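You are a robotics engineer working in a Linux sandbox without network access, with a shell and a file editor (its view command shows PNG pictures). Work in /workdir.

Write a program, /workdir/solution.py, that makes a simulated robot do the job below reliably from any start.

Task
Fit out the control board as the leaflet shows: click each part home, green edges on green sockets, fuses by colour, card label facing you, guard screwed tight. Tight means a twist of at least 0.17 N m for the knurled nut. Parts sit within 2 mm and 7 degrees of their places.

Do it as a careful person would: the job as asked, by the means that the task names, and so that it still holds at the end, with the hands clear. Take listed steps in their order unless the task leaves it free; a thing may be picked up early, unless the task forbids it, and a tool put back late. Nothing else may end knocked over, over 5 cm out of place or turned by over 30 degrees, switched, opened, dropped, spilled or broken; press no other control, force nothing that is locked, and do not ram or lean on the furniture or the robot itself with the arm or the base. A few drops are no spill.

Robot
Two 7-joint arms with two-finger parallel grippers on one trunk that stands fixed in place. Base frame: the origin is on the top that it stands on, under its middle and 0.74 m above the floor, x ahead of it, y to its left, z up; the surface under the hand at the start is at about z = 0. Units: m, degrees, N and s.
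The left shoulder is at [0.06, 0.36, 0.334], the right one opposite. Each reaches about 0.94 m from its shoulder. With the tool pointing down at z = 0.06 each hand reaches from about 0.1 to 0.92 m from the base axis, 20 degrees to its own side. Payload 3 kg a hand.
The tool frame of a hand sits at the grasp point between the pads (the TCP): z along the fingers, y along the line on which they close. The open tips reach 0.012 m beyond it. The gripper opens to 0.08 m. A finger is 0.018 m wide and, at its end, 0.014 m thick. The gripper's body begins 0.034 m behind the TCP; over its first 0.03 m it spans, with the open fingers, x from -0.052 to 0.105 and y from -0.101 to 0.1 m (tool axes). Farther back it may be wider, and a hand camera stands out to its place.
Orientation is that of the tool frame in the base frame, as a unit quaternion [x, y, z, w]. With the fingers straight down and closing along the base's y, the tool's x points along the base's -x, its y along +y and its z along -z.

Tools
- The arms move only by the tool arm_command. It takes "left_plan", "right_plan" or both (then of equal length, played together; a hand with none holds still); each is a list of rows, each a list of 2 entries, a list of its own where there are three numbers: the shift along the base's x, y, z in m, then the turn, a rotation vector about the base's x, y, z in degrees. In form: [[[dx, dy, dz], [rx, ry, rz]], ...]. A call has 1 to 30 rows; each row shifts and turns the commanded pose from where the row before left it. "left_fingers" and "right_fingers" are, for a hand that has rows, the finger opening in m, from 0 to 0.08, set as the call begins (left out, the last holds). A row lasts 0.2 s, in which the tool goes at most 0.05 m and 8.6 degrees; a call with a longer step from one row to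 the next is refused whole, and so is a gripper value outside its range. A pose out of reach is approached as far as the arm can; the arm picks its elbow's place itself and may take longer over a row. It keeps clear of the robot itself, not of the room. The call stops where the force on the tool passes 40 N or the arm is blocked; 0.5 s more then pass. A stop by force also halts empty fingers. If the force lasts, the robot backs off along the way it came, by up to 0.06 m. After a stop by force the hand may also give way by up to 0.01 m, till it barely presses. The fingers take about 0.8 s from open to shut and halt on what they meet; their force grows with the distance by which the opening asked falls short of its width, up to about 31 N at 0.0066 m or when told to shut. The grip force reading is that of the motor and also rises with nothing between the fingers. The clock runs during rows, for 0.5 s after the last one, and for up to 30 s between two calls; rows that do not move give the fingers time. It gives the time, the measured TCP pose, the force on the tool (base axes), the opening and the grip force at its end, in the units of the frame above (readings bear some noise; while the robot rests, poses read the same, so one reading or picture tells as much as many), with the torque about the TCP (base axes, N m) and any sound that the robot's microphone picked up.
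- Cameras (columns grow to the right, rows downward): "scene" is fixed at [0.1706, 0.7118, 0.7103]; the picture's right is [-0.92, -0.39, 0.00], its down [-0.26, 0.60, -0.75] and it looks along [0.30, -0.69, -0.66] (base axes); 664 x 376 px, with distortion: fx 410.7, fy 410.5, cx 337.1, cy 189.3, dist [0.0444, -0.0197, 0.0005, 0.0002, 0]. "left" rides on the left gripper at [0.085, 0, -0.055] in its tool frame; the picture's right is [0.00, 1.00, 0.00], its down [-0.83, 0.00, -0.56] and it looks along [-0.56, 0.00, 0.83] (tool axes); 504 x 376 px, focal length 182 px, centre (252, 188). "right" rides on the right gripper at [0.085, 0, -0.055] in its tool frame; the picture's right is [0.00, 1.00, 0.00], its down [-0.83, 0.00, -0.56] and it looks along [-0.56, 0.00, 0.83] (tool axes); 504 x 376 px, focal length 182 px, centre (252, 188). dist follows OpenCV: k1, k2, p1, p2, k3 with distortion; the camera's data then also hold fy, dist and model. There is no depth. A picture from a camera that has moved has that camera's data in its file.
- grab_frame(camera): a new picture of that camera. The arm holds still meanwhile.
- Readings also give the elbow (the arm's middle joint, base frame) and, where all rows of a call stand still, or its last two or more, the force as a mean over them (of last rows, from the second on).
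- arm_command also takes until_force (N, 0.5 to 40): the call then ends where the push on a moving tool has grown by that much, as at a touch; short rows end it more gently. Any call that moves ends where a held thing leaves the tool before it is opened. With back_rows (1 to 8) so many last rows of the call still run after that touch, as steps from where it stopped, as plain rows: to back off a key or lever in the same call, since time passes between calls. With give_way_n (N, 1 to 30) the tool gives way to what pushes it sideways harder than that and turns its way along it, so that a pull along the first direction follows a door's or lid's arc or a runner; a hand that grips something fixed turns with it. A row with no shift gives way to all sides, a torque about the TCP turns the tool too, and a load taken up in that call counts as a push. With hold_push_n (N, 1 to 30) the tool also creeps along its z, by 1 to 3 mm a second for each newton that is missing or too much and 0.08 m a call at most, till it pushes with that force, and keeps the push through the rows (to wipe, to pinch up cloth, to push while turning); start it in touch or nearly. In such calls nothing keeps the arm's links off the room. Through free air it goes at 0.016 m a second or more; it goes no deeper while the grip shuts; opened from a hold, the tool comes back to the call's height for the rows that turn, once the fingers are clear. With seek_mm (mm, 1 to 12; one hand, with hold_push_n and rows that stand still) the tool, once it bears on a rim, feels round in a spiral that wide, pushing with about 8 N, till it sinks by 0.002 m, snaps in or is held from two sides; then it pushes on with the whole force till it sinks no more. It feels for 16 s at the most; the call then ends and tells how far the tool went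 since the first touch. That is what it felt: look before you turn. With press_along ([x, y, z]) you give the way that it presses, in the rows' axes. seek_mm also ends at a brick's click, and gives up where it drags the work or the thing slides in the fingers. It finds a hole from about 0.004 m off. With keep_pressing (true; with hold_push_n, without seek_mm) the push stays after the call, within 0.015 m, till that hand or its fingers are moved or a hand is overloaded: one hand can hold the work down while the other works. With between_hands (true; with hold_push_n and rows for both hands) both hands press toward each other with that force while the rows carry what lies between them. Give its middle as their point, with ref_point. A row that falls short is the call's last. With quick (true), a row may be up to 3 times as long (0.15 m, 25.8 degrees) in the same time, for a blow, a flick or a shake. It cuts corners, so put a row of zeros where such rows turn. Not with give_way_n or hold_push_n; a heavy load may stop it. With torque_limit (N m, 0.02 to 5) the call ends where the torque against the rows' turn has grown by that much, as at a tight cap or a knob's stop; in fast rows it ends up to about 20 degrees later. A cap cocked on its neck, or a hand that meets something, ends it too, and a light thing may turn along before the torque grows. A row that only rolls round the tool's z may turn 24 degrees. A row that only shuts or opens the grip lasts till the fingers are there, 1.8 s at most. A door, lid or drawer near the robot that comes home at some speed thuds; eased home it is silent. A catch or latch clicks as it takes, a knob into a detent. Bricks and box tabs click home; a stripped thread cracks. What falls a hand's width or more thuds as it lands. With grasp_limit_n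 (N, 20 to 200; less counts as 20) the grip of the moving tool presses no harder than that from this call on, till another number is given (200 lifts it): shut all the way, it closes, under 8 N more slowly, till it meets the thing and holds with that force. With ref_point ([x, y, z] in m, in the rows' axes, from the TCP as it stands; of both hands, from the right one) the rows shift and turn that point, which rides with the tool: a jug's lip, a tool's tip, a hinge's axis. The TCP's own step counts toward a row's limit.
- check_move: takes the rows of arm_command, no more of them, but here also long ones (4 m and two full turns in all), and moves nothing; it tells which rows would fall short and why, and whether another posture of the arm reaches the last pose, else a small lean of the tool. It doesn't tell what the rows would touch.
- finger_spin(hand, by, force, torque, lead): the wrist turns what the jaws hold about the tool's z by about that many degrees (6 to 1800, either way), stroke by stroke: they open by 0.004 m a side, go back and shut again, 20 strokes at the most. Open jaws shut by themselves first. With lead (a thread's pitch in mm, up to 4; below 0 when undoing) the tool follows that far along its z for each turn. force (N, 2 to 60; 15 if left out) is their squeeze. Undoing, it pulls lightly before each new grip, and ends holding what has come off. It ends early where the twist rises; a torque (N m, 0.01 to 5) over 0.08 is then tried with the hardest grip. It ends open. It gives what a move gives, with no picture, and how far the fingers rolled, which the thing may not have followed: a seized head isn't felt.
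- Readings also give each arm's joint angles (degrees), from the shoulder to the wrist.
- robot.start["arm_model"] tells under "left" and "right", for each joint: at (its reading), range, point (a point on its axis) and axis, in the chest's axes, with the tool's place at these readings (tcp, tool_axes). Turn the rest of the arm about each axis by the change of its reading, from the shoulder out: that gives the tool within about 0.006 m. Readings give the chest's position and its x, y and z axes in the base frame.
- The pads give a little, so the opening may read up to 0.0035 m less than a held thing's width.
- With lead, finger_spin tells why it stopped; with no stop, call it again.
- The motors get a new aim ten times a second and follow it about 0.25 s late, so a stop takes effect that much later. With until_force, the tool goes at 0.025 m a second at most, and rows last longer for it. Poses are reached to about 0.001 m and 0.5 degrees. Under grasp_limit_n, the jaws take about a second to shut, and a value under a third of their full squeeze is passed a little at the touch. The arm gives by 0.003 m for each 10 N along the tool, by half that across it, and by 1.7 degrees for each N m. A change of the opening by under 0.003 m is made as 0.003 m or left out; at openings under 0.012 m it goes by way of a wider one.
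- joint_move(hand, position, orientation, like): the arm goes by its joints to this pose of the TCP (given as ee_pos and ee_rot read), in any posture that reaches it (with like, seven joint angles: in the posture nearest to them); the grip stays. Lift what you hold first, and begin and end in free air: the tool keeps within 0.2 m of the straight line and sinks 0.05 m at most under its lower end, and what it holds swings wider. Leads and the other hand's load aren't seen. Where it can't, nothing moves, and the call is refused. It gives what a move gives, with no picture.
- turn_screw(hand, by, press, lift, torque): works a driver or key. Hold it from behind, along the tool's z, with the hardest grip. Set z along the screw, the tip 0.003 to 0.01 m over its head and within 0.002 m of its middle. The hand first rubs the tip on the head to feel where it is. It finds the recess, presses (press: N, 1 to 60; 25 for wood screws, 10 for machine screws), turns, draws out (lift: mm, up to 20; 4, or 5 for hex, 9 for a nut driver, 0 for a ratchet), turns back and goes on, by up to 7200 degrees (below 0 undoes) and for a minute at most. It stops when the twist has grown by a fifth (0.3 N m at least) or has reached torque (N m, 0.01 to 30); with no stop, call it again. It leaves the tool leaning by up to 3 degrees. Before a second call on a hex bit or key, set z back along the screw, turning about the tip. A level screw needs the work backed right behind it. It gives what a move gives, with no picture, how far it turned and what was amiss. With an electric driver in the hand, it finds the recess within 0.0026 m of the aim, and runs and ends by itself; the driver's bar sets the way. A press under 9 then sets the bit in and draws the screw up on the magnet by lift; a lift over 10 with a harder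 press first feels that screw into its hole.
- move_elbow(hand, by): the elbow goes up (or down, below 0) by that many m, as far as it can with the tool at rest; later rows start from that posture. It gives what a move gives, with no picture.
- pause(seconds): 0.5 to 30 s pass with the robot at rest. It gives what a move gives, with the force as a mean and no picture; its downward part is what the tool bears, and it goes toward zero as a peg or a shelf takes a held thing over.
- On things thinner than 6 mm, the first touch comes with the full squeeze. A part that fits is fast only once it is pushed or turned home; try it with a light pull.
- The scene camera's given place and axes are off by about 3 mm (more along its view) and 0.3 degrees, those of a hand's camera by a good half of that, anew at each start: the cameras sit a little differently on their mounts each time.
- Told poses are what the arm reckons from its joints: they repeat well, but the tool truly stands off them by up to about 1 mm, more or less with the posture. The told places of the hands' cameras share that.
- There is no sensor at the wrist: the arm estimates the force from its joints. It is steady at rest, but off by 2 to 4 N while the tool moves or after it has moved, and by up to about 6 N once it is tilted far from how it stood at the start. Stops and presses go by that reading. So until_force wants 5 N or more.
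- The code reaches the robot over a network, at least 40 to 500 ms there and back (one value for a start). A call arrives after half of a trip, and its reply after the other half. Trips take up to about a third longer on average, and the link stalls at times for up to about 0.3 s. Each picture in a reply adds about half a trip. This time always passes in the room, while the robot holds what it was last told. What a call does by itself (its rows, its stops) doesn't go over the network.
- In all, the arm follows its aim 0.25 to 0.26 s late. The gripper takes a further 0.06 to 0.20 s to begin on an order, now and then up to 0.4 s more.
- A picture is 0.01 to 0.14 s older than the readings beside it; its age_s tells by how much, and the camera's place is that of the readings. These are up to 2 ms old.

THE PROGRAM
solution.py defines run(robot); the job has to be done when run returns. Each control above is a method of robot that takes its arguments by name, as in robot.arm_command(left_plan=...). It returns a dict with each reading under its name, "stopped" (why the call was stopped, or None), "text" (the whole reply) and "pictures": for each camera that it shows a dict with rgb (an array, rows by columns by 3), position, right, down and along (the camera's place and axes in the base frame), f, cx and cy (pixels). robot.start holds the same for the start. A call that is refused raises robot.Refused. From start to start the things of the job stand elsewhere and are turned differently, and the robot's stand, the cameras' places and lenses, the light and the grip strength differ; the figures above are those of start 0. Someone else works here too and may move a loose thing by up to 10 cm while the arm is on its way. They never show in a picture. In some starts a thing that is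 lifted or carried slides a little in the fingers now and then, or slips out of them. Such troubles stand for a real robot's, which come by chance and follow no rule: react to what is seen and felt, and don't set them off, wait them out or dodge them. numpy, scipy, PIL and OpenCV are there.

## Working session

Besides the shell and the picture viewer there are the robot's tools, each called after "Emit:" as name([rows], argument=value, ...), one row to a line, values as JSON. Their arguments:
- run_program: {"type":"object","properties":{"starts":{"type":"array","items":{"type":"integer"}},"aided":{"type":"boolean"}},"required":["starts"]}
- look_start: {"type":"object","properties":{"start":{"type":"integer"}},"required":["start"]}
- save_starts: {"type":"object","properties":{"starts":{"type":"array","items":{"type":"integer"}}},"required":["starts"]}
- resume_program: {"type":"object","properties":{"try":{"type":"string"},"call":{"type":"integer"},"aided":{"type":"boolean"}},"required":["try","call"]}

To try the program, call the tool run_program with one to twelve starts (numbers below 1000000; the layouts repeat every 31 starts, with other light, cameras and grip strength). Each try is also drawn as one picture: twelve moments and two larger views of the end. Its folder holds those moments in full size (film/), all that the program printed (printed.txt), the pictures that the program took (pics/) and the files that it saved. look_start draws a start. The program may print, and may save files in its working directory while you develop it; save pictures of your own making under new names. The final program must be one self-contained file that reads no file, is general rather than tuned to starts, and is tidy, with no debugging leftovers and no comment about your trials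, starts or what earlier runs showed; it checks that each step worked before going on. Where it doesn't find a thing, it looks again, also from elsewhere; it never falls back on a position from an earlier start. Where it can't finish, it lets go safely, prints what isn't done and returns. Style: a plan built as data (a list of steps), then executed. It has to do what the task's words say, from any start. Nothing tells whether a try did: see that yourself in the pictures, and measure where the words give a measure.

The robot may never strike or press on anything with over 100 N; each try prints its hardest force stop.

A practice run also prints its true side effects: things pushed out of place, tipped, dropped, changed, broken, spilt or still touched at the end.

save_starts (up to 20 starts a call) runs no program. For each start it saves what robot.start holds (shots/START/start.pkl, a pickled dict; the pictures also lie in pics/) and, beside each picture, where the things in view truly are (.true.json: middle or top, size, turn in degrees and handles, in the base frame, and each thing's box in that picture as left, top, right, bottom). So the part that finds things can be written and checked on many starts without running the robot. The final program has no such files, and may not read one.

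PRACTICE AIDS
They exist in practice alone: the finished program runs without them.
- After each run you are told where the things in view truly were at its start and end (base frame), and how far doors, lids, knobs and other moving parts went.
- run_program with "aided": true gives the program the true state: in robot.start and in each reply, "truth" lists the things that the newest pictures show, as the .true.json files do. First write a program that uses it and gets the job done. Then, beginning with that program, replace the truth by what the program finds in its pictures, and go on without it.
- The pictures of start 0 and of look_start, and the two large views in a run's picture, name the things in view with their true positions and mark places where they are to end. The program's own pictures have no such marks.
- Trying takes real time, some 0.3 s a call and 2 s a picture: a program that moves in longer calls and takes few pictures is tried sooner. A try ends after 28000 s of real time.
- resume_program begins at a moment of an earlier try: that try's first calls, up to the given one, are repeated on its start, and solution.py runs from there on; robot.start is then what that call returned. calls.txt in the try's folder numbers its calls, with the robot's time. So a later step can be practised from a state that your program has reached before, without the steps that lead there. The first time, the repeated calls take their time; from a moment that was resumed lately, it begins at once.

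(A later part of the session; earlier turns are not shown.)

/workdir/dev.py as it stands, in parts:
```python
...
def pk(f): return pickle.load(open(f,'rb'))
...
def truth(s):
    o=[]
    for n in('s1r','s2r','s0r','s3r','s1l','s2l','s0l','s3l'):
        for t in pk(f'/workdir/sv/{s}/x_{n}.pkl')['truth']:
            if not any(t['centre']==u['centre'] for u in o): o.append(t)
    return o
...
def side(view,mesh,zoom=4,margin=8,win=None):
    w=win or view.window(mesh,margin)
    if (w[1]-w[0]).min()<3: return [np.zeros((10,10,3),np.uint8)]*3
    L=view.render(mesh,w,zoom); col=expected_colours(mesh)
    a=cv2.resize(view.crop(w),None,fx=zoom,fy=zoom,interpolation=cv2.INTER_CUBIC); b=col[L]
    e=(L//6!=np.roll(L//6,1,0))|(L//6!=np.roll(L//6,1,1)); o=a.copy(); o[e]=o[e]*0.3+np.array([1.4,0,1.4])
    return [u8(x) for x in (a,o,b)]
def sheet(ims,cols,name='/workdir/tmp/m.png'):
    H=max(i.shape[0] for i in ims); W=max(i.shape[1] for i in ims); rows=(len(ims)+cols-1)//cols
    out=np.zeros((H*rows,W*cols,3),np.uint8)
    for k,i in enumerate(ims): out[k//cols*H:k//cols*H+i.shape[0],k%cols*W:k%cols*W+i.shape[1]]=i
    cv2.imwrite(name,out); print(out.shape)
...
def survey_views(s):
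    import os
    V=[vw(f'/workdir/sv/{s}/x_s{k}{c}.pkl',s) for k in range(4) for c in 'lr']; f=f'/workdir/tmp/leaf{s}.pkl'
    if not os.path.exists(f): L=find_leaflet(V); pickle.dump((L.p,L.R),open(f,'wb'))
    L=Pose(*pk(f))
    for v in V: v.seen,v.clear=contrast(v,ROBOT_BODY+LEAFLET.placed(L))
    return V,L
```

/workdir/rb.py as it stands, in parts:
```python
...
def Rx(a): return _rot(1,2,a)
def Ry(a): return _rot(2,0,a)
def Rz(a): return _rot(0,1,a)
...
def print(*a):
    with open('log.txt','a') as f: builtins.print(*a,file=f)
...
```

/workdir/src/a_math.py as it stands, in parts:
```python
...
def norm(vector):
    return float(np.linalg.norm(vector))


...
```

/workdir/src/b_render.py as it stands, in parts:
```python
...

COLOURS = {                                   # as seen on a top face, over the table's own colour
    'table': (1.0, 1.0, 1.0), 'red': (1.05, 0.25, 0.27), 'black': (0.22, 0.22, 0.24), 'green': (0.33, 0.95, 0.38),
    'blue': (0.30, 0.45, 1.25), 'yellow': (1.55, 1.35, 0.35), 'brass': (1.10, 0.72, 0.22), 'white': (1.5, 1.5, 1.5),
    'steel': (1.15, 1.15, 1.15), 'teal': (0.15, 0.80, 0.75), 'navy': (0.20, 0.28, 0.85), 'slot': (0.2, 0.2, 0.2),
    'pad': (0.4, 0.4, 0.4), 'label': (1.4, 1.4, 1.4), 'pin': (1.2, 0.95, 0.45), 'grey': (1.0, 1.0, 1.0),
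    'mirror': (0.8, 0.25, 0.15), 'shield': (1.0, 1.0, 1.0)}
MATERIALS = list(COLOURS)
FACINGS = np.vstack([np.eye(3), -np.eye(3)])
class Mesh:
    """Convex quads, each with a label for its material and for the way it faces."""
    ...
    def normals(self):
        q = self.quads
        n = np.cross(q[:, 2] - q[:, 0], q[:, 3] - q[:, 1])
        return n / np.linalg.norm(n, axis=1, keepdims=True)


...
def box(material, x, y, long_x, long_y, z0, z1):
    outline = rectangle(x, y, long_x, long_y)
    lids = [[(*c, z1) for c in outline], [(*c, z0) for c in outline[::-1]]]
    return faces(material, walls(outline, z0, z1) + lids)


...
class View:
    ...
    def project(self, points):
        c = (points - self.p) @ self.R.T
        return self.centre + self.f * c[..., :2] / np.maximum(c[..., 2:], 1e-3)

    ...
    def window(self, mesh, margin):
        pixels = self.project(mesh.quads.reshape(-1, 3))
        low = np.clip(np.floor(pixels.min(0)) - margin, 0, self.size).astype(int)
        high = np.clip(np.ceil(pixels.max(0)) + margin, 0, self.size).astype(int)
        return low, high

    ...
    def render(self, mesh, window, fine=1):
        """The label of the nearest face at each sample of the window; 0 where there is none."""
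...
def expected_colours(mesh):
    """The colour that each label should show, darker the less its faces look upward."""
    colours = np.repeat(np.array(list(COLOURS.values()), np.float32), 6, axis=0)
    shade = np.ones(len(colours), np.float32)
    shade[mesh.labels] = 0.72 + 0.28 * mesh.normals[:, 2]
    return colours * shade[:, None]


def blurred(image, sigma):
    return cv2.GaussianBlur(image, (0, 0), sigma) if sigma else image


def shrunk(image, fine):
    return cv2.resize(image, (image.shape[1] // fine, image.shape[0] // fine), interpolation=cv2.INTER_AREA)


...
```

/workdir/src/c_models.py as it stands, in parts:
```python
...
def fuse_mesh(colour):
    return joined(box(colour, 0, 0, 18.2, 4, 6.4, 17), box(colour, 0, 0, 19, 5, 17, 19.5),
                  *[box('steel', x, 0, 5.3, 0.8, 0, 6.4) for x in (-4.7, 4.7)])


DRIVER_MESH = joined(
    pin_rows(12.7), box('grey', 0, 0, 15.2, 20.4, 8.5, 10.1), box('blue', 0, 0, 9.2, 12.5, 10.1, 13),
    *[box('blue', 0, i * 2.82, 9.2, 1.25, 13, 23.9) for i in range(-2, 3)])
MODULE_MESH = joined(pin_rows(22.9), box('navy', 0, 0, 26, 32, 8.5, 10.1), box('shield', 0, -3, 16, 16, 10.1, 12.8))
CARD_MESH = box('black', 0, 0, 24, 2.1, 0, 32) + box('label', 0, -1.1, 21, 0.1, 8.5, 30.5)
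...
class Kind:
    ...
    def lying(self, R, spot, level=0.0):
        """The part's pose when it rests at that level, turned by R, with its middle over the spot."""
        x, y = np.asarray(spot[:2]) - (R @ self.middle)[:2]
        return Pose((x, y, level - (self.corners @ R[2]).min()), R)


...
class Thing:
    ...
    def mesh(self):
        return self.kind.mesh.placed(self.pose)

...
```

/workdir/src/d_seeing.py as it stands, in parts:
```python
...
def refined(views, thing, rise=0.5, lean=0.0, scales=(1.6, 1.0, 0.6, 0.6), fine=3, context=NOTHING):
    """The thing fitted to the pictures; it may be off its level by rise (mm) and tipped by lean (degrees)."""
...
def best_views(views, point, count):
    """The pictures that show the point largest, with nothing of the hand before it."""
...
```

```bash
cd /workdir && cat dev.py tmp/t2.py base.py rb.py
```

```text
import pickle,glob,time,sys,json
sys.path.insert(0,"/workdir")
for _f in sorted(glob.glob('/workdir/src/[a-z]_*.py')): exec(compile(open(_f).read(),_f,'exec'))
np.set_printoptions(precision=3,suppress=True,linewidth=170)
def pk(f): return pickle.load(open(f,'rb'))
_M={}
def calib(s,c):
    if (s,c) not in _M:
        P=[pk(f'/workdir/sv/{s}/x_s{k}{c}.pkl') for k in range(4)]; _M[s,c]=mount_shift(P),table_colour(P)
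    return _M[s,c]
def hand_of(d): return min(('left','right'),key=lambda h:norm(np.array(d['reads'][h+'_ee_pos'])-d['position']))
def vw(f,s=2):
    d=pk(f); h=hand_of(d); return hand_view(d,d['reads'][h+'_opening'],*calib(s,h[0]))
def truth(s):
    o=[]
    for n in('s1r','s2r','s0r','s3r','s1l','s2l','s0l','s3l'):
        for t in pk(f'/workdir/sv/{s}/x_{n}.pkl')['truth']:
            if not any(t['centre']==u['centre'] for u in o): o.append(t)
    return o
def u8(x): return np.clip(x*140,0,255).astype(np.uint8)[:,:,::-1].copy()
def side(view,mesh,zoom=4,margin=8,win=None):
    w=win or view.window(mesh,margin)
    if (w[1]-w[0]).min()<3: return [np.zeros((10,10,3),np.uint8)]*3
    L=view.render(mesh,w,zoom); col=expected_colours(mesh)
    a=cv2.resize(view.crop(w),None,fx=zoom,fy=zoom,interpolation=cv2.INTER_CUBIC); b=col[L]
    e=(L//6!=np.roll(L//6,1,0))|(L//6!=np.roll(L//6,1,1)); o=a.copy(); o[e]=o[e]*0.3+np.array([1.4,0,1.4])
    return [u8(x) for x in (a,o,b)]
def sheet(ims,cols,name='/workdir/tmp/m.png'):
    H=max(i.shape[0] for i in ims); W=max(i.shape[1] for i in ims); rows=(len(ims)+cols-1)//cols
    out=np.zeros((H*rows,W*cols,3),np.uint8)
    for k,i in enumerate(ims): out[k//cols*H:k//cols*H+i.shape[0],k%cols*W:k%cols*W+i.shape[1]]=i
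    cv2.imwrite(name,out); print(out.shape)
def zoomat(v,p,r,size=380,mesh=None):
    p=np.array(p,float); c=v.project(p); k=v.f*r/((p-v.p)@v.R[2]); A=np.array([[2*k/size,0,c[0]-k-.5+k/size],[0,2*k/size,c[1]-k-.5+k/size]])
    im=cv2.warpAffine(v.image,A,(size,size),flags=cv2.INTER_CUBIC|cv2.WARP_INVERSE_MAP)
    if mesh is not None:
        z=size/2/k; w=View(im,v.p,v.R,v.f*z,(v.centre-c+k)*z); L=w.render(mesh,w.whole)//6
        e=(L!=np.roll(L,1,0))|(L!=np.roll(L,1,1)); im[e]=im[e]*0.3+np.array([1.4,0,1.4])
    return u8(im)
def yaw_of(R): return np.degrees(np.arctan2(R[1,0],R[0,0]))
def survey_views(s):
    import os
    V=[vw(f'/workdir/sv/{s}/x_s{k}{c}.pkl',s) for k in range(4) for c in 'lr']; f=f'/workdir/tmp/leaf{s}.pkl'
    if not os.path.exists(f): L=find_leaflet(V); pickle.dump((L.p,L.R),open(f,'wb'))
    L=Pose(*pk(f))
    for v in V: v.seen,v.clear=contrast(v,ROBOT_BODY+LEAFLET.placed(L))
    return V,L
exec(open('/workdir/dev.py').read())
for s in range(int(sys.argv[1]),31,int(sys.argv[2])):
    t0=time.time()
    V=[vw(f'sv/{s}/x_s{k}{c}.pkl',s) for k in range(4) for c in 'lr']; T=[t for t in truth(s) if t['centre'][1]>-.55]
    L=find_leaflet(V)
    for v in V: v.seen,v.clear=contrast(v,ROBOT_BODY+LEAFLET.placed(L))
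    plan=plan_view(V); odd=coloured(plan); dark=(plan.seen[...,0]<-.45)|(plan.seen[...,0]>.45)
    B=find_large(V,plan,BOARD_KIND,8); plan.clear&=~covered(plan,B.mesh,3)
    G=find_large(V,plan,GUARD,6); plan.clear&=~covered(plan,G.mesh,2)
    big=cv2.morphologyEx(odd.astype(np.uint8),cv2.MORPH_OPEN,np.ones((25,3),np.uint8)); plan.clear&=~grown(big,10)
    K=find_large(V,plan,RACK_KIND,6); t=[t for t in T if t['name']=='slot rack'][0]
    C=card_in_rack(best_views(V,K.middle,4),K); tc=[t for t in T if t['name']=='memory card'][0]
    o=f"{s} rack {norm((K.middle-t['centre'])[:2])*1e3:.0f} {K.share:.2f} card {((C.middle-tc['centre'])*1e3).round()} {(yaw_of(C.pose.R)-tc['yaw']+180)%360-180:.0f} {C.share:.2f} |"
    mask=(odd|dark&~covered(plan,K.mesh+C.mesh,4))&plan.clear; t1=time.time(); left=[t for t in T if t['name'] in('fuse','stepper driver','knurled nut','wireless module')]; ok=[]
    for sp in small_spots(plan,mask):
        near=best_views(V,sp,3)
        if not near: continue
        q=K.pose.inverse()@sp; on=abs(q[0])<.08 and abs(q[1])<.02
        th=recognised(near,SMALL_KINDS,sp,RACK_FLOOR*MM*on,K.mesh if on else NOTHING)
        t=min(T,key=lambda t:norm((t['centre']-th.middle)[:2])); e=norm((t['centre']-th.middle)[:2])*1e3
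        if e>15: o+=f" EXTRA {th.kind.name} {th.middle[:2].round(2)} {th.share:.2f};"; continue
        if t in left: left.remove(t)
        R=th.pose.R; good=th.kind.name.endswith(t['name']); 
        if good and t['name']=='stepper driver': dy=norm(turn_between(R,Rz(t['yaw'])@Ry(105)@Rz(180)))
        elif good and t['name']=='fuse': dy=np.degrees(np.arccos(np.clip(R[:,2]@(Rz(t['yaw'])@Rx(t['tilt']))[:,2],-1,1)))
        elif good and t['name']=='wireless module': dy=norm(turn_between(R,Rz(t['yaw'])))
        else: dy=np.degrees(np.arccos(R[2,2].clip(-1,1)))
        if not good or dy>12 or e>3.5: o+=f" BAD {t['name']} {t['centre']} as {th.kind.name} e{e:.0f} r{dy:.0f} {th.share:.2f};"
        else: ok.append(th.share)
    print(o,'missed',[(t['name'],t['centre']) for t in left],'min share %.2f'%min(ok),'t %.0f %.0f'%(t1-t0,time.time()-t1),flush=True)
import numpy as np, cv2, pickle, time
from scipy.spatial.transform import Rotation as Rot
np.set_printoptions(precision=4,suppress=True,linewidth=170)
def _rot(i,j,a):
    a=np.radians(np.asarray(a,float)); R=np.zeros(a.shape+(3,3)); R[...,3-i-j,3-i-j]=1
    R[...,i,i]=R[...,j,j]=np.cos(a); R[...,j,i]=np.sin(a); R[...,i,j]=-np.sin(a); return R
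def Rx(a): return _rot(1,2,a)
def Ry(a): return _rot(2,0,a)
def Rz(a): return _rot(0,1,a)
DOWN=np.diag([-1.,1,-1])
CAM=np.array([0.085,0,-0.055])
CR=np.array([[0,1,0],[-0.827,0,-0.562],[-0.562,0,0.827]]); CR=CR/np.linalg.norm(CR,axis=1)[:,None]
SH={'left':np.array([0.06,0.36,0.334]),'right':np.array([0.06,-0.36,0.334])}
SG={'left':np.array([-1,1,-1,1,-1,1,-1.]),'right':np.ones(7)}
LIM=np.array([[-164,164],[-99,99],[-164,164],[6,174],[-164,164],[-33,179],[-209,119.]])
def fk(h,q):
    q=np.asarray(q,float)*SG[h]
    R3=Rz(q[...,0])@Ry(q[...,1])@Rz(q[...,2]); E=SH[h]+R3@[0.0825,0,0.316]
    R4=R3@Ry(q[...,3]); W=E+R4@[-0.0825,0,0.384]
    R6=R4@Rz(q[...,4])@Ry(q[...,5])
    return W+R6@[-0.088,0,0.207],R6@Rz(q[...,6]),E,W
def ik(h,p,R,step=1.0):
    q7=np.arange(LIM[6,0],LIM[6,1],step)*SG[h][6]
    R6=R@Rz(-q7); v=np.asarray(p)-R6@[-0.088,0,0.207]-SH[h]
    a,b=np.hypot(0.0825,0.316),np.hypot(0.0825,0.384)
    c=((v*v).sum(1)-a*a-b*b)/(2*a*b); ok=abs(c)<1
    q4=np.degrees(np.arccos(np.clip(c,-1,1))+np.arctan2(0.0825,0.316)+np.arctan2(0.0825,0.384))
    v4=np.array([-0.0825,0,0.384])+Ry(-q4)@[0.0825,0,0.316]; v6=np.einsum('nji,nj->ni',R6,v)
    s=-v6[:,1]/v4[:,0]; ok&=abs(s)<1; s=np.degrees(np.arcsin(np.clip(s,-1,1)))
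    out=[]
    for q5 in (s,np.where(s>0,180,-180)-s):
        q6=np.degrees(np.arctan2(v4[:,0]*np.cos(np.radians(q5)),v4[:,2])-np.arctan2(v6[:,0],v6[:,2])); q6=(q6+107)%360-107
        R3=R6@Ry(-q6)@Rz(-q5)@Ry(-q4)
        for g in (1,-1):
            q1=np.degrees(np.arctan2(g*R3[:,1,2],g*R3[:,0,2])); q2=g*np.degrees(np.arccos(np.clip(R3[:,2,2],-1,1))); q3=np.degrees(np.arctan2(g*R3[:,2,1],-g*R3[:,2,0]))
            out.append(np.stack([q1,q2,q3,q4,q5,q6,q7],1)[ok]*SG[h])
    Q=np.vstack(out); return Q[((Q>LIM[:,0])&(Q<LIM[:,1])).all(1)]
def best(h,p,R,near=None):
    Q=ik(h,p,R)
    if not len(Q): return None
    m=np.minimum(Q-LIM[:,0],LIM[:,1]-Q); E=fk(h,Q)[2]
    c=(np.maximum(0,12-m)**2).sum(1)*10+(Q[:,2]**2+Q[:,4]**2*0.5+Q[:,0]**2*.2)*0.02+(0.7-E[:,2])*100
    return Q[np.argmin(c)]
def look_pose(target,dist,yaw,tilt,off=0):
    R=Rz(yaw)@Ry(tilt)@DOWN
    al=R@Ry(off)@CR[2]
    cam=np.array(target)-al*dist
    return cam-R@CAM,R
class Rb:
    def __init__(s,robot):
        s.r=robot; s.last=robot.start; s.n=0
    def pose(s,h):
        return np.array(s.last[h+'_ee_pos']),Rot.from_quat(s.last[h+'_ee_rot']).as_matrix()
    def rep(s,tag,h,p,R):
        p1,R1=s.pose(h)
        print(tag,h,np.round(p,4),'err',np.round((p1-p)*1000,1),round(np.degrees(Rot.from_matrix(R@R1.T).magnitude()),2),s.last['stopped'],'t',s.last['clock'],s.last[h+'_joint angles'],'F',s.last[h+'_contact_force'],'op',s.last[h+'_opening'],s.last[h+'_grip_force'],[l for l in s.last['text'].split('\n') if not l.startswith(('left','right','chest','clock'))])
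    def go(s,h,p,R,step=0.04,still=0,fingers=None,**kw):
        p0,R0=s.pose(h); p=np.array(p)
        d=p-p0; rv=Rot.from_matrix(R@R0.T).as_rotvec(degrees=True)
        n=int(max(1,np.ceil(np.linalg.norm(d)/step),np.ceil(np.linalg.norm(rv)/8)))
        rows=[[list(d/n),list(rv/n)]]*n+[[[0,0,0],[0,0,0]]]*still
        if fingers is not None: kw[h+'_fingers']=fingers
        for i in range(0,len(rows),30):
            s.last=s.r.arm_command(**{h+'_plan':rows[i:i+30]},**kw)
        s.rep('go',h,p,R)
        return s.last
    def grip(s,h,w,n=5,**kw):
        s.last=s.r.arm_command(**{h+'_plan':[[[0,0,0],[0,0,0]]]*n,h+'_fingers':w},**kw); s.rep('grip',h,*s.pose(h))
    def jm(s,h,p,R):
        q=best(h,p,R)
        if q is None: print('NO IK',h,p); return False
        try: s.last=s.r.joint_move(hand=h,position=list(p),orientation=list(Rot.from_matrix(R).as_quat()),like=list(q))
        except s.r.Refused as e: print('REFUSED',h,p,q.round(),e); return False
        s.rep('jm '+str(q.round()),h,p,R); return True
    def pic(s,c,name):
        s.last=s.r.pause(seconds=0.5)
        r=s.r.grab_frame(camera=c)
        p=r['pictures'][c]
        cv2.imwrite(name+'.png',p['rgb'][:,:,::-1])
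        pickle.dump(dict(p,truth=r.get('truth'),reads={k:v for k,v in s.last.items() if k not in('pictures',)}),open(name+'.pkl','wb'))
        return p
import numpy as np, cv2, pickle, time
from scipy.spatial.transform import Rotation as Rot
np.set_printoptions(precision=4,suppress=True,linewidth=170)
def _rot(i,j,a):
    a=np.radians(np.asarray(a,float)); R=np.zeros(a.shape+(3,3)); R[...,3-i-j,3-i-j]=1
    R[...,i,i]=R[...,j,j]=np.cos(a); R[...,j,i]=np.sin(a); R[...,i,j]=-np.sin(a); return R
def Rx(a): return _rot(1,2,a)
def Ry(a): return _rot(2,0,a)
def Rz(a): return _rot(0,1,a)
DOWN=np.diag([-1.,1,-1])
CAM=np.array([0.085,0,-0.055])
CR=np.array([[0,1,0],[-0.827,0,-0.562],[-0.562,0,0.827]]); CR=CR/np.linalg.norm(CR,axis=1)[:,None]
SH={'left':np.array([0.06,0.36,0.334]),'right':np.array([0.06,-0.36,0.334])}
SG={'left':np.array([-1,1,-1,1,-1,1,-1.]),'right':np.ones(7)}
LIM=np.array([[-164,164],[-99,99],[-164,164],[6,174],[-164,164],[-33,179],[-209,119.]])
def fk(h,q):
    q=np.asarray(q,float)*SG[h]
    R3=Rz(q[...,0])@Ry(q[...,1])@Rz(q[...,2]); E=SH[h]+R3@[0.0825,0,0.316]
    R4=R3@Ry(q[...,3]); W=E+R4@[-0.0825,0,0.384]
    R6=R4@Rz(q[...,4])@Ry(q[...,5])
    return W+R6@[-0.088,0,0.207],R6@Rz(q[...,6]),E,W
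def ik(h,p,R,step=1.0):
    q7=np.arange(LIM[6,0],LIM[6,1],step)*SG[h][6]
    R6=R@Rz(-q7); v=np.asarray(p)-R6@[-0.088,0,0.207]-SH[h]
    a,b=np.hypot(0.0825,0.316),np.hypot(0.0825,0.384)
    c=((v*v).sum(1)-a*a-b*b)/(2*a*b); ok=abs(c)<1
    q4=np.degrees(np.arccos(np.clip(c,-1,1))+np.arctan2(0.0825,0.316)+np.arctan2(0.0825,0.384))
    v4=np.array([-0.0825,0,0.384])+Ry(-q4)@[0.0825,0,0.316]; v6=np.einsum('nji,nj->ni',R6,v)
    s=-v6[:,1]/v4[:,0]; ok&=abs(s)<1; s=np.degrees(np.arcsin(np.clip(s,-1,1)))
    out=[]
    for q5 in (s,np.where(s>0,180,-180)-s):
        q6=np.degrees(np.arctan2(v4[:,0]*np.cos(np.radians(q5)),v4[:,2])-np.arctan2(v6[:,0],v6[:,2])); q6=(q6+107)%360-107
        R3=R6@Ry(-q6)@Rz(-q5)@Ry(-q4)
        for g in (1,-1):
            q1=np.degrees(np.arctan2(g*R3[:,1,2],g*R3[:,0,2])); q2=g*np.degrees(np.arccos(np.clip(R3[:,2,2],-1,1))); q3=np.degrees(np.arctan2(g*R3[:,2,1],-g*R3[:,2,0]))
            out.append(np.stack([q1,q2,q3,q4,q5,q6,q7],1)[ok]*SG[h])
    Q=np.vstack(out); return Q[((Q>LIM[:,0])&(Q<LIM[:,1])).all(1)]
def best(h,p,R,near=None):
    Q=ik(h,p,R)
    if not len(Q): return None
    m=np.minimum(Q-LIM[:,0],LIM[:,1]-Q); E=fk(h,Q)[2]
    c=(np.maximum(0,12-m)**2).sum(1)*10+(Q[:,2]**2+Q[:,4]**2*0.5+Q[:,0]**2*.2)*0.02+(0.7-E[:,2])*100
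    return Q[np.argmin(c)]
def look_pose(target,dist,yaw,tilt,off=0):
    R=Rz(yaw)@Ry(tilt)@DOWN
    al=R@Ry(off)@CR[2]
    cam=np.array(target)-al*dist
    return cam-R@CAM,R
import builtins
_LOG=[]
def print(*a):
    with open('log.txt','a') as f: builtins.print(*a,file=f)
class Rb:
    def __init__(s,robot):
        s.r=robot; s.last=robot.start; s.n=0; s.cmd={h:s.pose(h) for h in SH}
    def pose(s,h):
        return np.array(s.last[h+'_ee_pos']),Rot.from_quat(s.last[h+'_ee_rot']).as_matrix()
    def rep(s,tag,h,p,R):
        p1,R1=s.pose(h)
        print(tag,h,np.round(p,4),'err',np.round((p1-p)*1000,1),round(np.degrees(Rot.from_matrix(R@R1.T).magnitude()),2),(s.last['stopped'] or '')[:90],'t',s.last['clock'],s.last[h+'_joint angles'],'F',s.last[h+'_contact_force'],'op',s.last[h+'_opening'],s.last[h+'_grip_force'],[l for l in s.last['text'].split('\n') if not l.startswith(('left','right','chest','clock','stopped'))])
    def go(s,h,p,R,step=0.04,still=0,fingers=None,**kw):
        p0,R0=s.cmd[h]; p=np.array(p)
        d=p-p0; rv=Rot.from_matrix(R@R0.T).as_rotvec(degrees=True)
        n=int(max(1,np.ceil(np.linalg.norm(d)/step),np.ceil(np.linalg.norm(rv)/8)))
        rows=[[list(d/n),list(rv/n)]]*n+[[[0,0,0],[0,0,0]]]*still
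        if fingers is not None: kw[h+'_fingers']=fingers
        for i in range(0,len(rows),30):
            s.last=s.r.arm_command(**{h+'_plan':rows[i:i+30]},**kw)
        s.cmd[h]=(p,R)
        if s.last['stopped']:
            pm,Rm=s.pose(h); s.cmd[h]=(p0+d*((pm-p0)@d)/(d@d),R) if 'line' in s.last['stopped'] else (pm,Rm)
        s.rep('go',h,p,R)
        return s.last
    def grip(s,h,w,n=5,**kw):
        s.last=s.r.arm_command(**{h+'_plan':[[[0,0,0],[0,0,0]]]*n,h+'_fingers':w},**kw); s.rep('grip',h,*s.pose(h))
    def jm(s,h,p,R):
        q=best(h,p,R)
        if q is None: print('NO IK',h,p); return False
        try: s.last=s.r.joint_move(hand=h,position=list(p),orientation=list(Rot.from_matrix(R).as_quat()),like=list(q))
        except s.r.Refused as e: print('REFUSED',h,p,q.round(),e); return False
        s.cmd[h]=(np.array(p),R); s.rep('jm',h,p,R); return True
    def pic(s,c,name):
        s.last=s.r.pause(seconds=0.5)
        r=s.r.grab_frame(camera=c)
        p=r['pictures'][c]
        cv2.imwrite(name+'.png',p['rgb'][:,:,::-1])
        pickle.dump(dict(p,truth=r.get('truth'),reads={k:v for k,v in s.last.items() if k not in('pictures',)}),open(name+'.pkl','wb'))
        return p

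    def truth(s,*names):
        r=s.r.grab_frame(camera='scene'); print('TRUTH',[(t['name'],t['centre'],t['yaw'],t['tilt']) for t in r['truth'] if t['centre'][2]>0.012 and t['name'].startswith(names)])
    def push(s,h,fmax=30,n=22):
        for i in range(n):
            s.last=s.r.arm_command(**{h+'_plan':[[[0,0,-0.0015],[0,0,0]],[[0,0,0],[0,0,0]]]}); s.cmd[h]=(s.cmd[h][0]-[0,0,0.0015],s.cmd[h][1])
            ex=[l for l in s.last['text'].split('\n') if not l.startswith(('left','right','chest','clock'))]
            print('  push',round(s.pose(h)[0][2]*1e3,1),s.last[h+'_contact_force'][2],ex)
            if ex or s.last[h+'_contact_force'][2]>fmax: break
        p=s.cmd[h][0].copy(); p[2]=s.pose(h)[0][2]+0.0003; s.go(h,p,s.cmd[h][1],step=0.005)
```

View /workdir/start0/pics/000_scene.png

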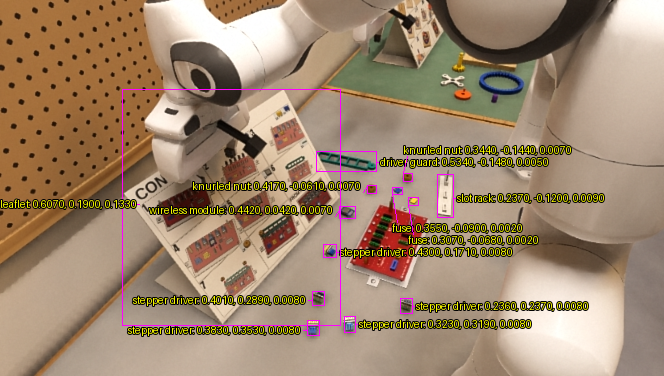

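```bash
cd /workdir && ls runs runs/012* | head -60; ls sv/0; cat > tmp/p.py <<'E'
exec(open('/workdir/dev.py').read())
ims=[cv2.imread(f'sv/4/x_s{k}{c}.png') if __import__('os').path.exists(f'sv/4/x_s{k}{c}.png') else pk(f'sv/4/x_s{k}{c}.pkl')['rgb'][:,:,::-1] for k in range(4) for c in 'lr']
sheet(ims,4)
for t in truth(4): print(t['name'],t['centre'],t['size'],t['yaw'],t.get('tilt'))
E
OMP_NUM_THREADS=1 python tmp/p.py
```

```text
runs:
003_start2
004_start2
005_start2
006_start2
007_start2
008_start2
009_start2
010_start2
011_start2
012_start2
013_start2
014_start2
015_start2
016_start2
017_start0
017_start1
017_start3
017_start4
018_start10
018_start11
018_start12
018_start13
018_start14
018_start15
018_start2
018_start5
018_start6
018_start7
018_start8
018_start9
019_start16
019_start17
019_start18
019_start19
019_start20
019_start21
019_start22
019_start23
019_start24
019_start25
019_start26
019_start27
020_start28
020_start29
020_start30

runs/012_start2:
calls.txt
film
film.png
log.txt
pics
printed.txt
solution.py
x_c0.pkl
x_c0.png
x_c5.pkl
x_c5.png
x_c6.pkl
board.npy
calls.txt
film
film.png
log.txt
pics
printed.txt
solution.py
x_bl.pkl
x_bl.png
x_s0l.pkl
x_s0l.png
x_s0r.pkl
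x_s0r.png
x_s1l.pkl
x_s1l.png
x_s1r.pkl
x_s1r.png
x_s2l.pkl
x_s2l.png
x_s2r.pkl
x_s2r.png
x_s3l.pkl
x_s3l.png
x_s3r.pkl
x_s3r.png
(752, 2016, 3)
driver guard [0.334, -0.113, 0.005] [0.193, 0.038, 0.01] -102.0 0
stepper driver [0.091, 0.207, 0.008] [0.015, 0.02, 0.024] -164.0 105
stepper driver [0.205, 0.29, 0.008] [0.015, 0.02, 0.024] -175.0 105
stepper driver [0.36, 0.291, 0.008] [0.015, 0.02, 0.024] -37.0 105
stepper driver [0.173, 0.237, 0.008] [0.015, 0.02, 0.024] 149.0 105
stepper driver [0.096, 0.058, 0.008] [0.015, 0.02, 0.024] 65.0 105
fuse [0.098, -0.074, 0.007] [0.019, 0.005, 0.02] 97.0 87
fuse [0.223, -0.072, 0.002] [0.019, 0.005, 0.02] 7.0 87
wireless module [0.255, 0.368, 0.007] [0.026, 0.032, 0.014] 33.0 0
memory card [0.077, -0.152, 0.021] [0.024, 0.002, 0.032] -101.0 0
knurled nut [0.071, 0.115, 0.007] [0.025, 0.025, 0.014] -1.0 0
knurled nut [0.37, 0.123, 0.007] [0.025, 0.025, 0.014] 177.0 0
leaflet [0.526, 0.19, 0.133] [0.42, 0.193, 0.265] -90.0 0
slot rack [0.087, -0.103, 0.009] [0.15, 0.032, 0.018] -101.0 0
cracked gear [0.2, 0.53, 0.012] [0.051, 0.051, 0.023] -90.0 0
clamp knob [0.22, 0.668, 0.099] [0.03, 0.03, 0.014] -90.0 0
new gear [0.22, 0.668, 0.072] [0.051, 0.051, 0.023] -82.0 0
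gear guard [0.22, 0.689, 0.088] [0.098, 0.052, 0.008] -90.0 0
```

View /workdir/tmp/m.png

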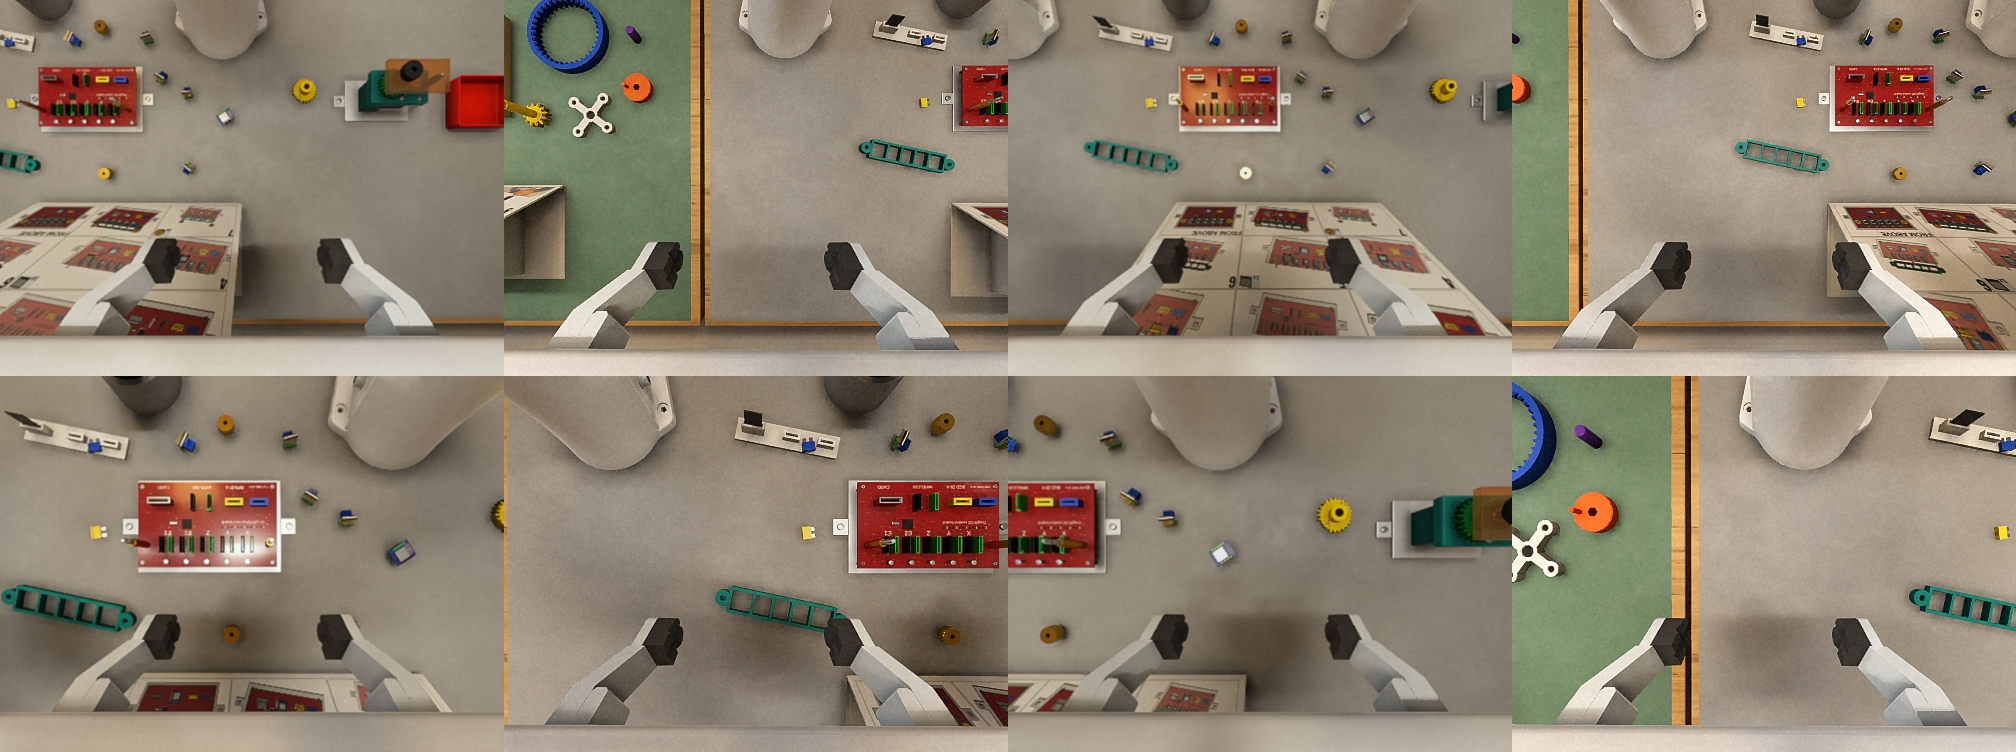

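```bash
cd /workdir && cat > tmp/col.py <<'E'
exec(open('/workdir/dev.py').read())
def true_thing(t,V=None):
    n=t['name']; c=np.array(t['centre'])
    if n=='stepper driver': k,R=DRIVER,Rz(t['yaw'])@Ry(105)@Rz(180)
    elif n=='wireless module': k,R=MODULE,Rz(t['yaw'])
    elif n=='knurled nut': k,R=NUT,Rz(0)
    elif n=='fuse':
        if t['tilt']!=87 or c[2]>.003: return None
        v=best_views(V,c,1)
        if not v: return None
        u,w=v[0].project(c).astype(int); m=v[0].image[w-4:w+5,u-4:u+5].mean((0,1))
        k,R=(BLUE_FUSE if m[2]>m[0] else YELLOW_FUSE),Rz(t['yaw'])@Rx(87)
    else: return None
    return Thing(k,k.lying(R,c))
if __name__=='__main__':
  from collections import defaultdict
  acc=defaultdict(list)
  for s in range(0,31,2):
    V,L=survey_views(s)
    for t in truth(s):
        if t['centre'][1]<-.55: continue
        th=true_thing(t,V)
        if th is None: continue
        for v in best_views(V,th.middle,3):
            f=refined([v],th,scales=(1.0,.6,.6)); m=f.mesh; w=v.window(m,4)
            nz=m.normals[:,2]; lab=(m.labels//6)*6+np.where(nz>.7,0,np.where(nz>.1,1,2))
            Lb=v.render(Mesh(m.quads,lab),w,4); ks=np.unique(Lb)
            A=np.stack([blurred(shrunk((Lb==k).astype(np.float32),4),.7).ravel() for k in ks],1)
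            y=v.seen[w[0][1]:w[1][1],w[0][0]:w[1][0]].reshape(-1,3)@np.linalg.inv(OPPONENT).T+1
            acc[th.kind.name].append((ks,A.T@A,A.T@y))
  for n,l in acc.items():
    N=6*len(MATERIALS); H=np.eye(N)*1e-3; g=np.zeros((N,3))
    for ks,a,b in l: H[np.ix_(ks,ks)]+=a; g[ks]+=b
    x=np.linalg.solve(H,g); print(n,len(l))
    for k in range(N):
        if H[k,k]/len(l)>.3: print('   ',MATERIALS[k//6],'up slant side'.split()[k%6],'%.1f'%(H[k,k]/len(l)),x[k].round(2))
E
time OMP_NUM_THREADS=1 python tmp/col.py; grep -n "spin\|nut" runs/012_start2/log.txt | cut -c1-330 | head; tail -3 runs/012_start2/calls.txt; sed -n 1,12p runs/012_start2/log.txt | cut -c1-200
```

```text
stepper driver 239
    table up 526.1 [0.94 0.94 0.94]
    black up 16.4 [0.27 0.2  0.05]
    black slant 1.5 [ 0.02 -0.06 -0.04]
    black side 0.8 [0.47 0.49 0.67]
    green up 3.5 [0.49 0.7  0.35]
    green slant 1.2 [-0.59 -0.29 -0.36]
    green side 0.4 [0.02 0.1  0.1 ]
    blue up 9.2 [0.39 0.63 1.4 ]
    blue side 18.1 [0.04 0.12 0.37]
    pin up 8.1 [1.59 1.45 0.86]
    pin side 2.4 [-0.04 -0.14 -0.04]
    grey up 4.0 [2.55 2.72 3.01]
    grey slant 8.6 [0.61 0.65 0.58]
    grey side 1.3 [0.5  0.53 0.5 ]
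blue fuse 39
    table up 420.7 [0.98 0.98 0.98]
    blue up 77.0 [0.46 0.62 1.25]
    blue side 8.7 [0.24 0.26 0.46]
    steel up 14.4 [1.3  1.35 1.45]
yellow fuse 48
    table up 401.1 [0.98 0.98 0.97]
    yellow up 77.3 [1.53 1.45 0.5 ]
    yellow side 7.3 [0.57 0.47 0.18]
    steel up 14.6 [1.33 1.38 1.45]
wireless module 48
    table up 672.3 [0.92 0.93 0.93]
    black up 9.4 [0.46 0.4  0.35]
    black side 2.5 [0.12 0.1  0.15]
    green up 9.4 [0.74 1.26 0.76]
    green side 3.2 [0.17 0.55 0.22]
    navy up 108.9 [0.65 0.66 0.92]
    navy side 3.2 [-0.38 -0.28  0.  ]
    pin side 2.1 [0.2  0.14 0.03]
    shield up 81.7 [1.28 1.32 1.36]
    shield side 5.1 [-0.15 -0.03  0.17]
knurled nut 96
    table up 501.5 [0.94 0.93 0.93]
    brass up 150.3 [1.19 0.99 0.44]
    brass side 72.2 [0.54 0.44 0.25]
    slot side 7.0 [ 0.28  0.12 -0.06]
122:TRUTH [('knurled nut', [0.343, -0.095, 0.069], 85.0, 0)]
165 224.6 s grab_frame
166 225.8 s pause
167 225.9 s grab_frame
jm left [0.3  0.6  0.35] err [-0.5  0.4  0.3] 0.4  t 2.6 [-37.1, -39.1, -7.1, 151.8, -4.9, 67.3, 4.0] F [1.5, -2.2, 0.3] op 0.08 0.0 []
jm right [ 0.3744 -0.2623  0.11  ] err [-0.  -0.   0.4] 0.26  t 7.1 [-54.1, -32.1, 86.9, 163.6, 63.7, 36.2, -179.0] F [0.4, -1.8, 0.1] op 0.08 0.0 []
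go right [ 0.3744 -0.2623  0.03  ] err [-0.   0.3 -0.3] 0.07  t 8.6 [-83.9, -35.4, 121.5, 156.9, 85.2, 29.7, -194.5] F [0.3, -2.1, 0.8] op 0.0344 0.1 []
go right [ 0.3744 -0.2623  0.008 ] err [0.1 0.2 4.4] 0.07 stopped in row 11 (right hand): the force on the tool changed by as much as was asked; the t 11.5 [-87.1, -38.9, 125.6, 155.0, 90.3, 30.7, -19
go right [ 0.3744 -0.2623  0.0131] err [0.2 0.2 0.1] 0.07  t 12.5 [-87.0, -38.8, 125.5, 155.1, 90.2, 30.7, -197.7] F [-0.6, -2.1, 0.7] op 0.0344 0.0 []
grip right [ 0.3746 -0.2621  0.0132] err [0. 0. 0.] 0.0  t 15.8 [-87.0, -38.8, 125.5, 155.0, 90.2, 30.7, -197.7] F [-0.7, -2.1, 0.9] op 0.0168 23.9 []
go right [ 0.3744 -0.2623  0.1131] err [-0.1 -0.3 -0.6] 0.14  t 18.4 [-53.1, -30.7, 85.3, 163.8, 61.2, 35.6, -177.5] F [1.1, -1.3, -0.2] op 0.0168 23.7 []
jm right [0.33 0.   0.2 ] err [ 0.2 -0.1 -0.7] 0.22  t 22.8 [58.6, -7.4, -7.0, 153.5, 97.8, 25.5, -128.6] F [0.7, -2.7, 1.5] op 0.0168 24.5 []
TRUTH [('fuse', [0.33, 0.012, 0.197], 180.0, 42)]
jm left [0.33   0.0969 0.2761] err [-0.1  0.1 -0.1] 0.36  t 28.6 [48.9, -34.9, -13.6, 168.0, 66.1, 32.8, -197.8] F [1.0, -1.3, 1.4] op 0.08 0.0 []
go left [0.33   0.0412 0.2259] err [-0.1  0.1  0.2] 0.13  t 30.6 [106.2, -34.7, -59.0, 162.1, 73.0, 4.1, -209.1] F [2.0, -1.5, -0.3] op 0.016 0.0 []
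go left [0.33   0.0226 0.2092] err [ 0.  -0.  -0.6] 0.11  t 34.1 [122.9, -43.9, -73.5, 160.9, 64.8, -8.2, -206.3] F [2.5, -0.5, 1.0] op 0.016 0.1 []
real	0m48.772s
user	0m42.468s
sys	0m4.664s
```

```bash
cd /workdir && cat > tmp/p.py <<'E'
exec(open('/workdir/dev.py').read())
mine=('fuse','stepper driver','knurled nut','wireless module','memory card','driver guard')
rows=[]
for s in range(31):
    T=truth(s); P=[t for t in T if t['name'] in mine and t['centre'][1]>-.5]; O=[t for t in T if t['name'] not in mine+('leaflet','slot rack')]
    d=min([(norm(np.subtract(p['centre'],o['centre'])[:2]),p['name'],o['name'],o['centre']) for p in P for o in O])
    ys=[p['centre'][1] for p in P]
    dd=min(norm(np.subtract(p['centre'],o['centre'])[:2]) for p in P for o in P if o is not p)
    near=[(p['name'][:3],p['centre'][:2]) for p in P if np.hypot(*p['centre'][:2])<.14 or np.hypot(p['centre'][0]-.05,abs(p['centre'][1])-.36)<.17]
    print(s,'%.3f'%d[0],d[1][:4],d[2],'y %.2f %.2f'%(min(ys),max(ys)),'gap %.3f'%dd,near)
print(sorted({o['name'] for s in range(31) for o in truth(s)}))
E
OMP_NUM_THREADS=1 python tmp/p.py
```

```text
0 0.195 step cracked gear y -0.17 0.35 gap 0.053 []
1 0.244 step cracked gear y -0.13 0.34 gap 0.047 [('wir', [0.161, 0.255])]
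2 0.153 step cracked gear y -0.32 0.29 gap 0.059 []
3 0.190 step cracked gear y -0.26 0.29 gap 0.067 [('ste', [0.153, 0.245])]
4 0.171 wire cracked gear y -0.15 0.37 gap 0.062 [('ste', [0.091, 0.207]), ('ste', [0.096, 0.058]), ('fus', [0.098, -0.074]), ('knu', [0.071, 0.115])]
5 0.185 step cracked gear y -0.41 0.27 gap 0.070 [('ste', [0.052, 0.081]), ('wir', [0.137, 0.243]), ('mem', [0.152, -0.241])]
6 0.146 step cracked gear y -0.17 0.50 gap 0.054 [('mem', [0.133, 0.019])]
7 0.132 step cracked gear y -0.21 0.45 gap 0.067 [('ste', [0.112, 0.073]), ('knu', [0.113, 0.234])]
8 0.253 step cracked gear y -0.24 0.28 gap 0.068 [('ste', [0.166, 0.26]), ('fus', [0.134, 0.014])]
9 0.123 step cracked gear y -0.19 0.41 gap 0.067 [('knu', [0.092, -0.002])]
10 0.201 step cracked gear y -0.22 0.33 gap 0.052 [('knu', [0.103, 0.018])]
11 0.122 wire cracked gear y -0.23 0.36 gap 0.053 [('ste', [0.079, 0.038])]
12 0.144 step cracked gear y -0.23 0.41 gap 0.063 [('ste', [0.163, 0.255]), ('ste', [0.183, 0.4])]
13 0.191 step cracked gear y -0.19 0.45 gap 0.063 [('ste', [0.165, 0.302]), ('ste', [0.145, 0.242])]
14 0.192 wire cracked gear y -0.18 0.44 gap 0.061 [('ste', [0.141, 0.439]), ('knu', [0.118, 0.031])]
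15 0.125 step cracked gear y -0.29 0.30 gap 0.070 [('ste', [0.107, 0.211])]
16 0.248 wire cracked gear y -0.27 0.29 gap 0.058 [('ste', [0.051, 0.212]), ('mem', [0.155, -0.266]), ('knu', [0.068, -0.041])]
17 0.277 step cracked gear y -0.24 0.24 gap 0.055 [('wir', [0.095, 0.099])]
18 0.233 step cracked gear y -0.39 0.24 gap 0.065 [('ste', [0.048, 0.211]), ('knu', [0.111, -0.023])]
19 0.099 step cracked gear y -0.14 0.54 gap 0.050 []
20 0.131 step cracked gear y -0.27 0.31 gap 0.076 []
21 0.136 wire cracked gear y -0.20 0.41 gap 0.049 []
22 0.215 step cracked gear y -0.14 0.43 gap 0.064 [('ste', [0.182, 0.32]), ('knu', [0.081, 0.092])]
23 0.249 wire cracked gear y -0.24 0.28 gap 0.051 [('ste', [0.098, 0.036])]
24 0.249 step cracked gear y -0.38 0.21 gap 0.054 [('ste', [0.124, 0.214]), ('knu', [0.207, -0.375])]
25 0.134 step cracked gear y -0.32 0.30 gap 0.059 [('mem', [0.101, -0.223])]
26 0.200 wire cracked gear y -0.29 0.28 gap 0.057 []
27 0.118 step cracked gear y -0.34 0.32 gap 0.061 [('knu', [0.166, -0.263])]
28 0.184 step cracked gear y -0.24 0.40 gap 0.065 [('wir', [0.167, 0.293])]
29 0.182 step cracked gear y -0.39 0.27 gap 0.060 []
30 0.164 step cracked gear y -0.28 0.37 gap 0.062 [('wir', [0.108, 0.237])]
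['clamp knob', 'cracked gear', 'cross brace', 'driver guard', 'fuse', 'gear guard', 'knurled nut', 'leaflet', 'memory card', 'new gear', 'ring gear', 'slot rack', 'stepper driver', 'sun gear', 'wireless module']
```

```bash
cd /workdir && python - <<'E'
import re
s=open('src/b_render.py').read()
a=s.index("COLOURS = {"); b=s.index("MATERIALS = ")
s=s[:a]+'''COLOURS = {                                   # as seen on a top face, over the table's own colour
    'table': (1.0, 1.0, 1.0), 'red': (1.05, 0.25, 0.27), 'black': (0.25, 0.23, 0.22), 'green': (0.40, 0.98, 0.42),
    'blue': (0.42, 0.60, 1.28), 'yellow': (1.55, 1.45, 0.48), 'brass': (1.18, 0.95, 0.40), 'white': (1.5, 1.5, 1.5),
    'steel': (1.3, 1.33, 1.4), 'teal': (0.15, 0.80, 0.75), 'navy': (0.62, 0.64, 0.95), 'slot': (0.3, 0.25, 0.2),
    'pad': (0.4, 0.4, 0.4), 'label': (1.6, 1.6, 1.6), 'pin': (1.45, 1.30, 0.75), 'mirror': (0.9, 0.3, 0.18)}
'''+s[b:]
s=s.replace("shade[mesh.labels] = 0.72 + 0.28 * mesh.normals[:, 2]","shade[mesh.labels] = 0.55 + 0.45 * mesh.normals[:, 2].clip(-0.3)")
open('src/b_render.py','w').write(s)
s=open('src/c_models.py').read()
s=s.replace("box('grey', 0, 0, 15.2","box('white', 0, 0, 15.2").replace("box('shield',","box('steel',")
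open('src/c_models.py','w').write(s)
E
cat > tmp/p.py <<'E'
exec(open('/workdir/tmp/col.py').read().split("if __name__")[0])
ims=[]
for s in (2,5,9):
    V,L=survey_views(s); n=0
    for t in truth(s):
        if t['name']=='stepper driver' and n<3:
            th=true_thing(t,V); v=best_views(V,th.middle,1)[0]; f=refined([v],th); n+=1
            c=v.project(f.middle).astype(int); w=(c-14,c+14)
            a,o,b=side(v,f.mesh,7,win=w); ims+=[a,cv2.GaussianBlur(b,(0,0),5)]
sheet(ims,6)
E
OMP_NUM_THREADS=1 python tmp/p.py; ls runs/007_start2 runs/009_start2 runs/01[01]_start2| tr '\n' ' '
```

```text
(588, 1176, 3)
runs/007_start2: calls.txt film film.png log.txt pics printed.txt solution.py x_d0.pkl x_d0.png x_d2.pkl x_d2.png x_e0.pkl x_e0.png x_f0.pkl x_f0.png x_f1.pkl x_f1.png x_g0.pkl x_g0.png x_n0.pkl x_n0.png x_u0.pkl x_u0.png x_u1.pkl x_u1.png x_v0.pkl x_v0.png x_w0.pkl x_w0.png x_w1.pkl x_w1.png x_x0.pkl x_x0.png  runs/009_start2: calls.txt film film.png log.txt pics printed.txt solution.py x_a0.pkl x_a0.png x_a1.pkl x_a1.png x_a2.pkl x_a2.png x_a3.pkl x_a3.png x_a4.pkl x_a4.png x_a5.pkl x_a5.png x_b0.pkl x_b0.png x_b1.pkl x_b1.png x_b2.pkl x_b2.png x_b3.pkl x_b3.png x_b4.pkl x_b4.png x_b5.pkl x_b5.png x_b6.pkl x_b6.png x_b7.pkl x_b7.png x_b8.pkl x_b8.png  runs/010_start2: calls.txt film film.png log.txt pics printed.txt solution.py x_b5.pkl x_b5.png x_b6.pkl x_b6.png x_b7.pkl x_b7.png x_b8.pkl x_b8.png  runs/011_start2: calls.txt film film.png log.txt pics printed.txt solution.py x_b5.pkl x_b5.png x_b7.pkl x_b7.png x_b8.pkl x_b8.png 
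```

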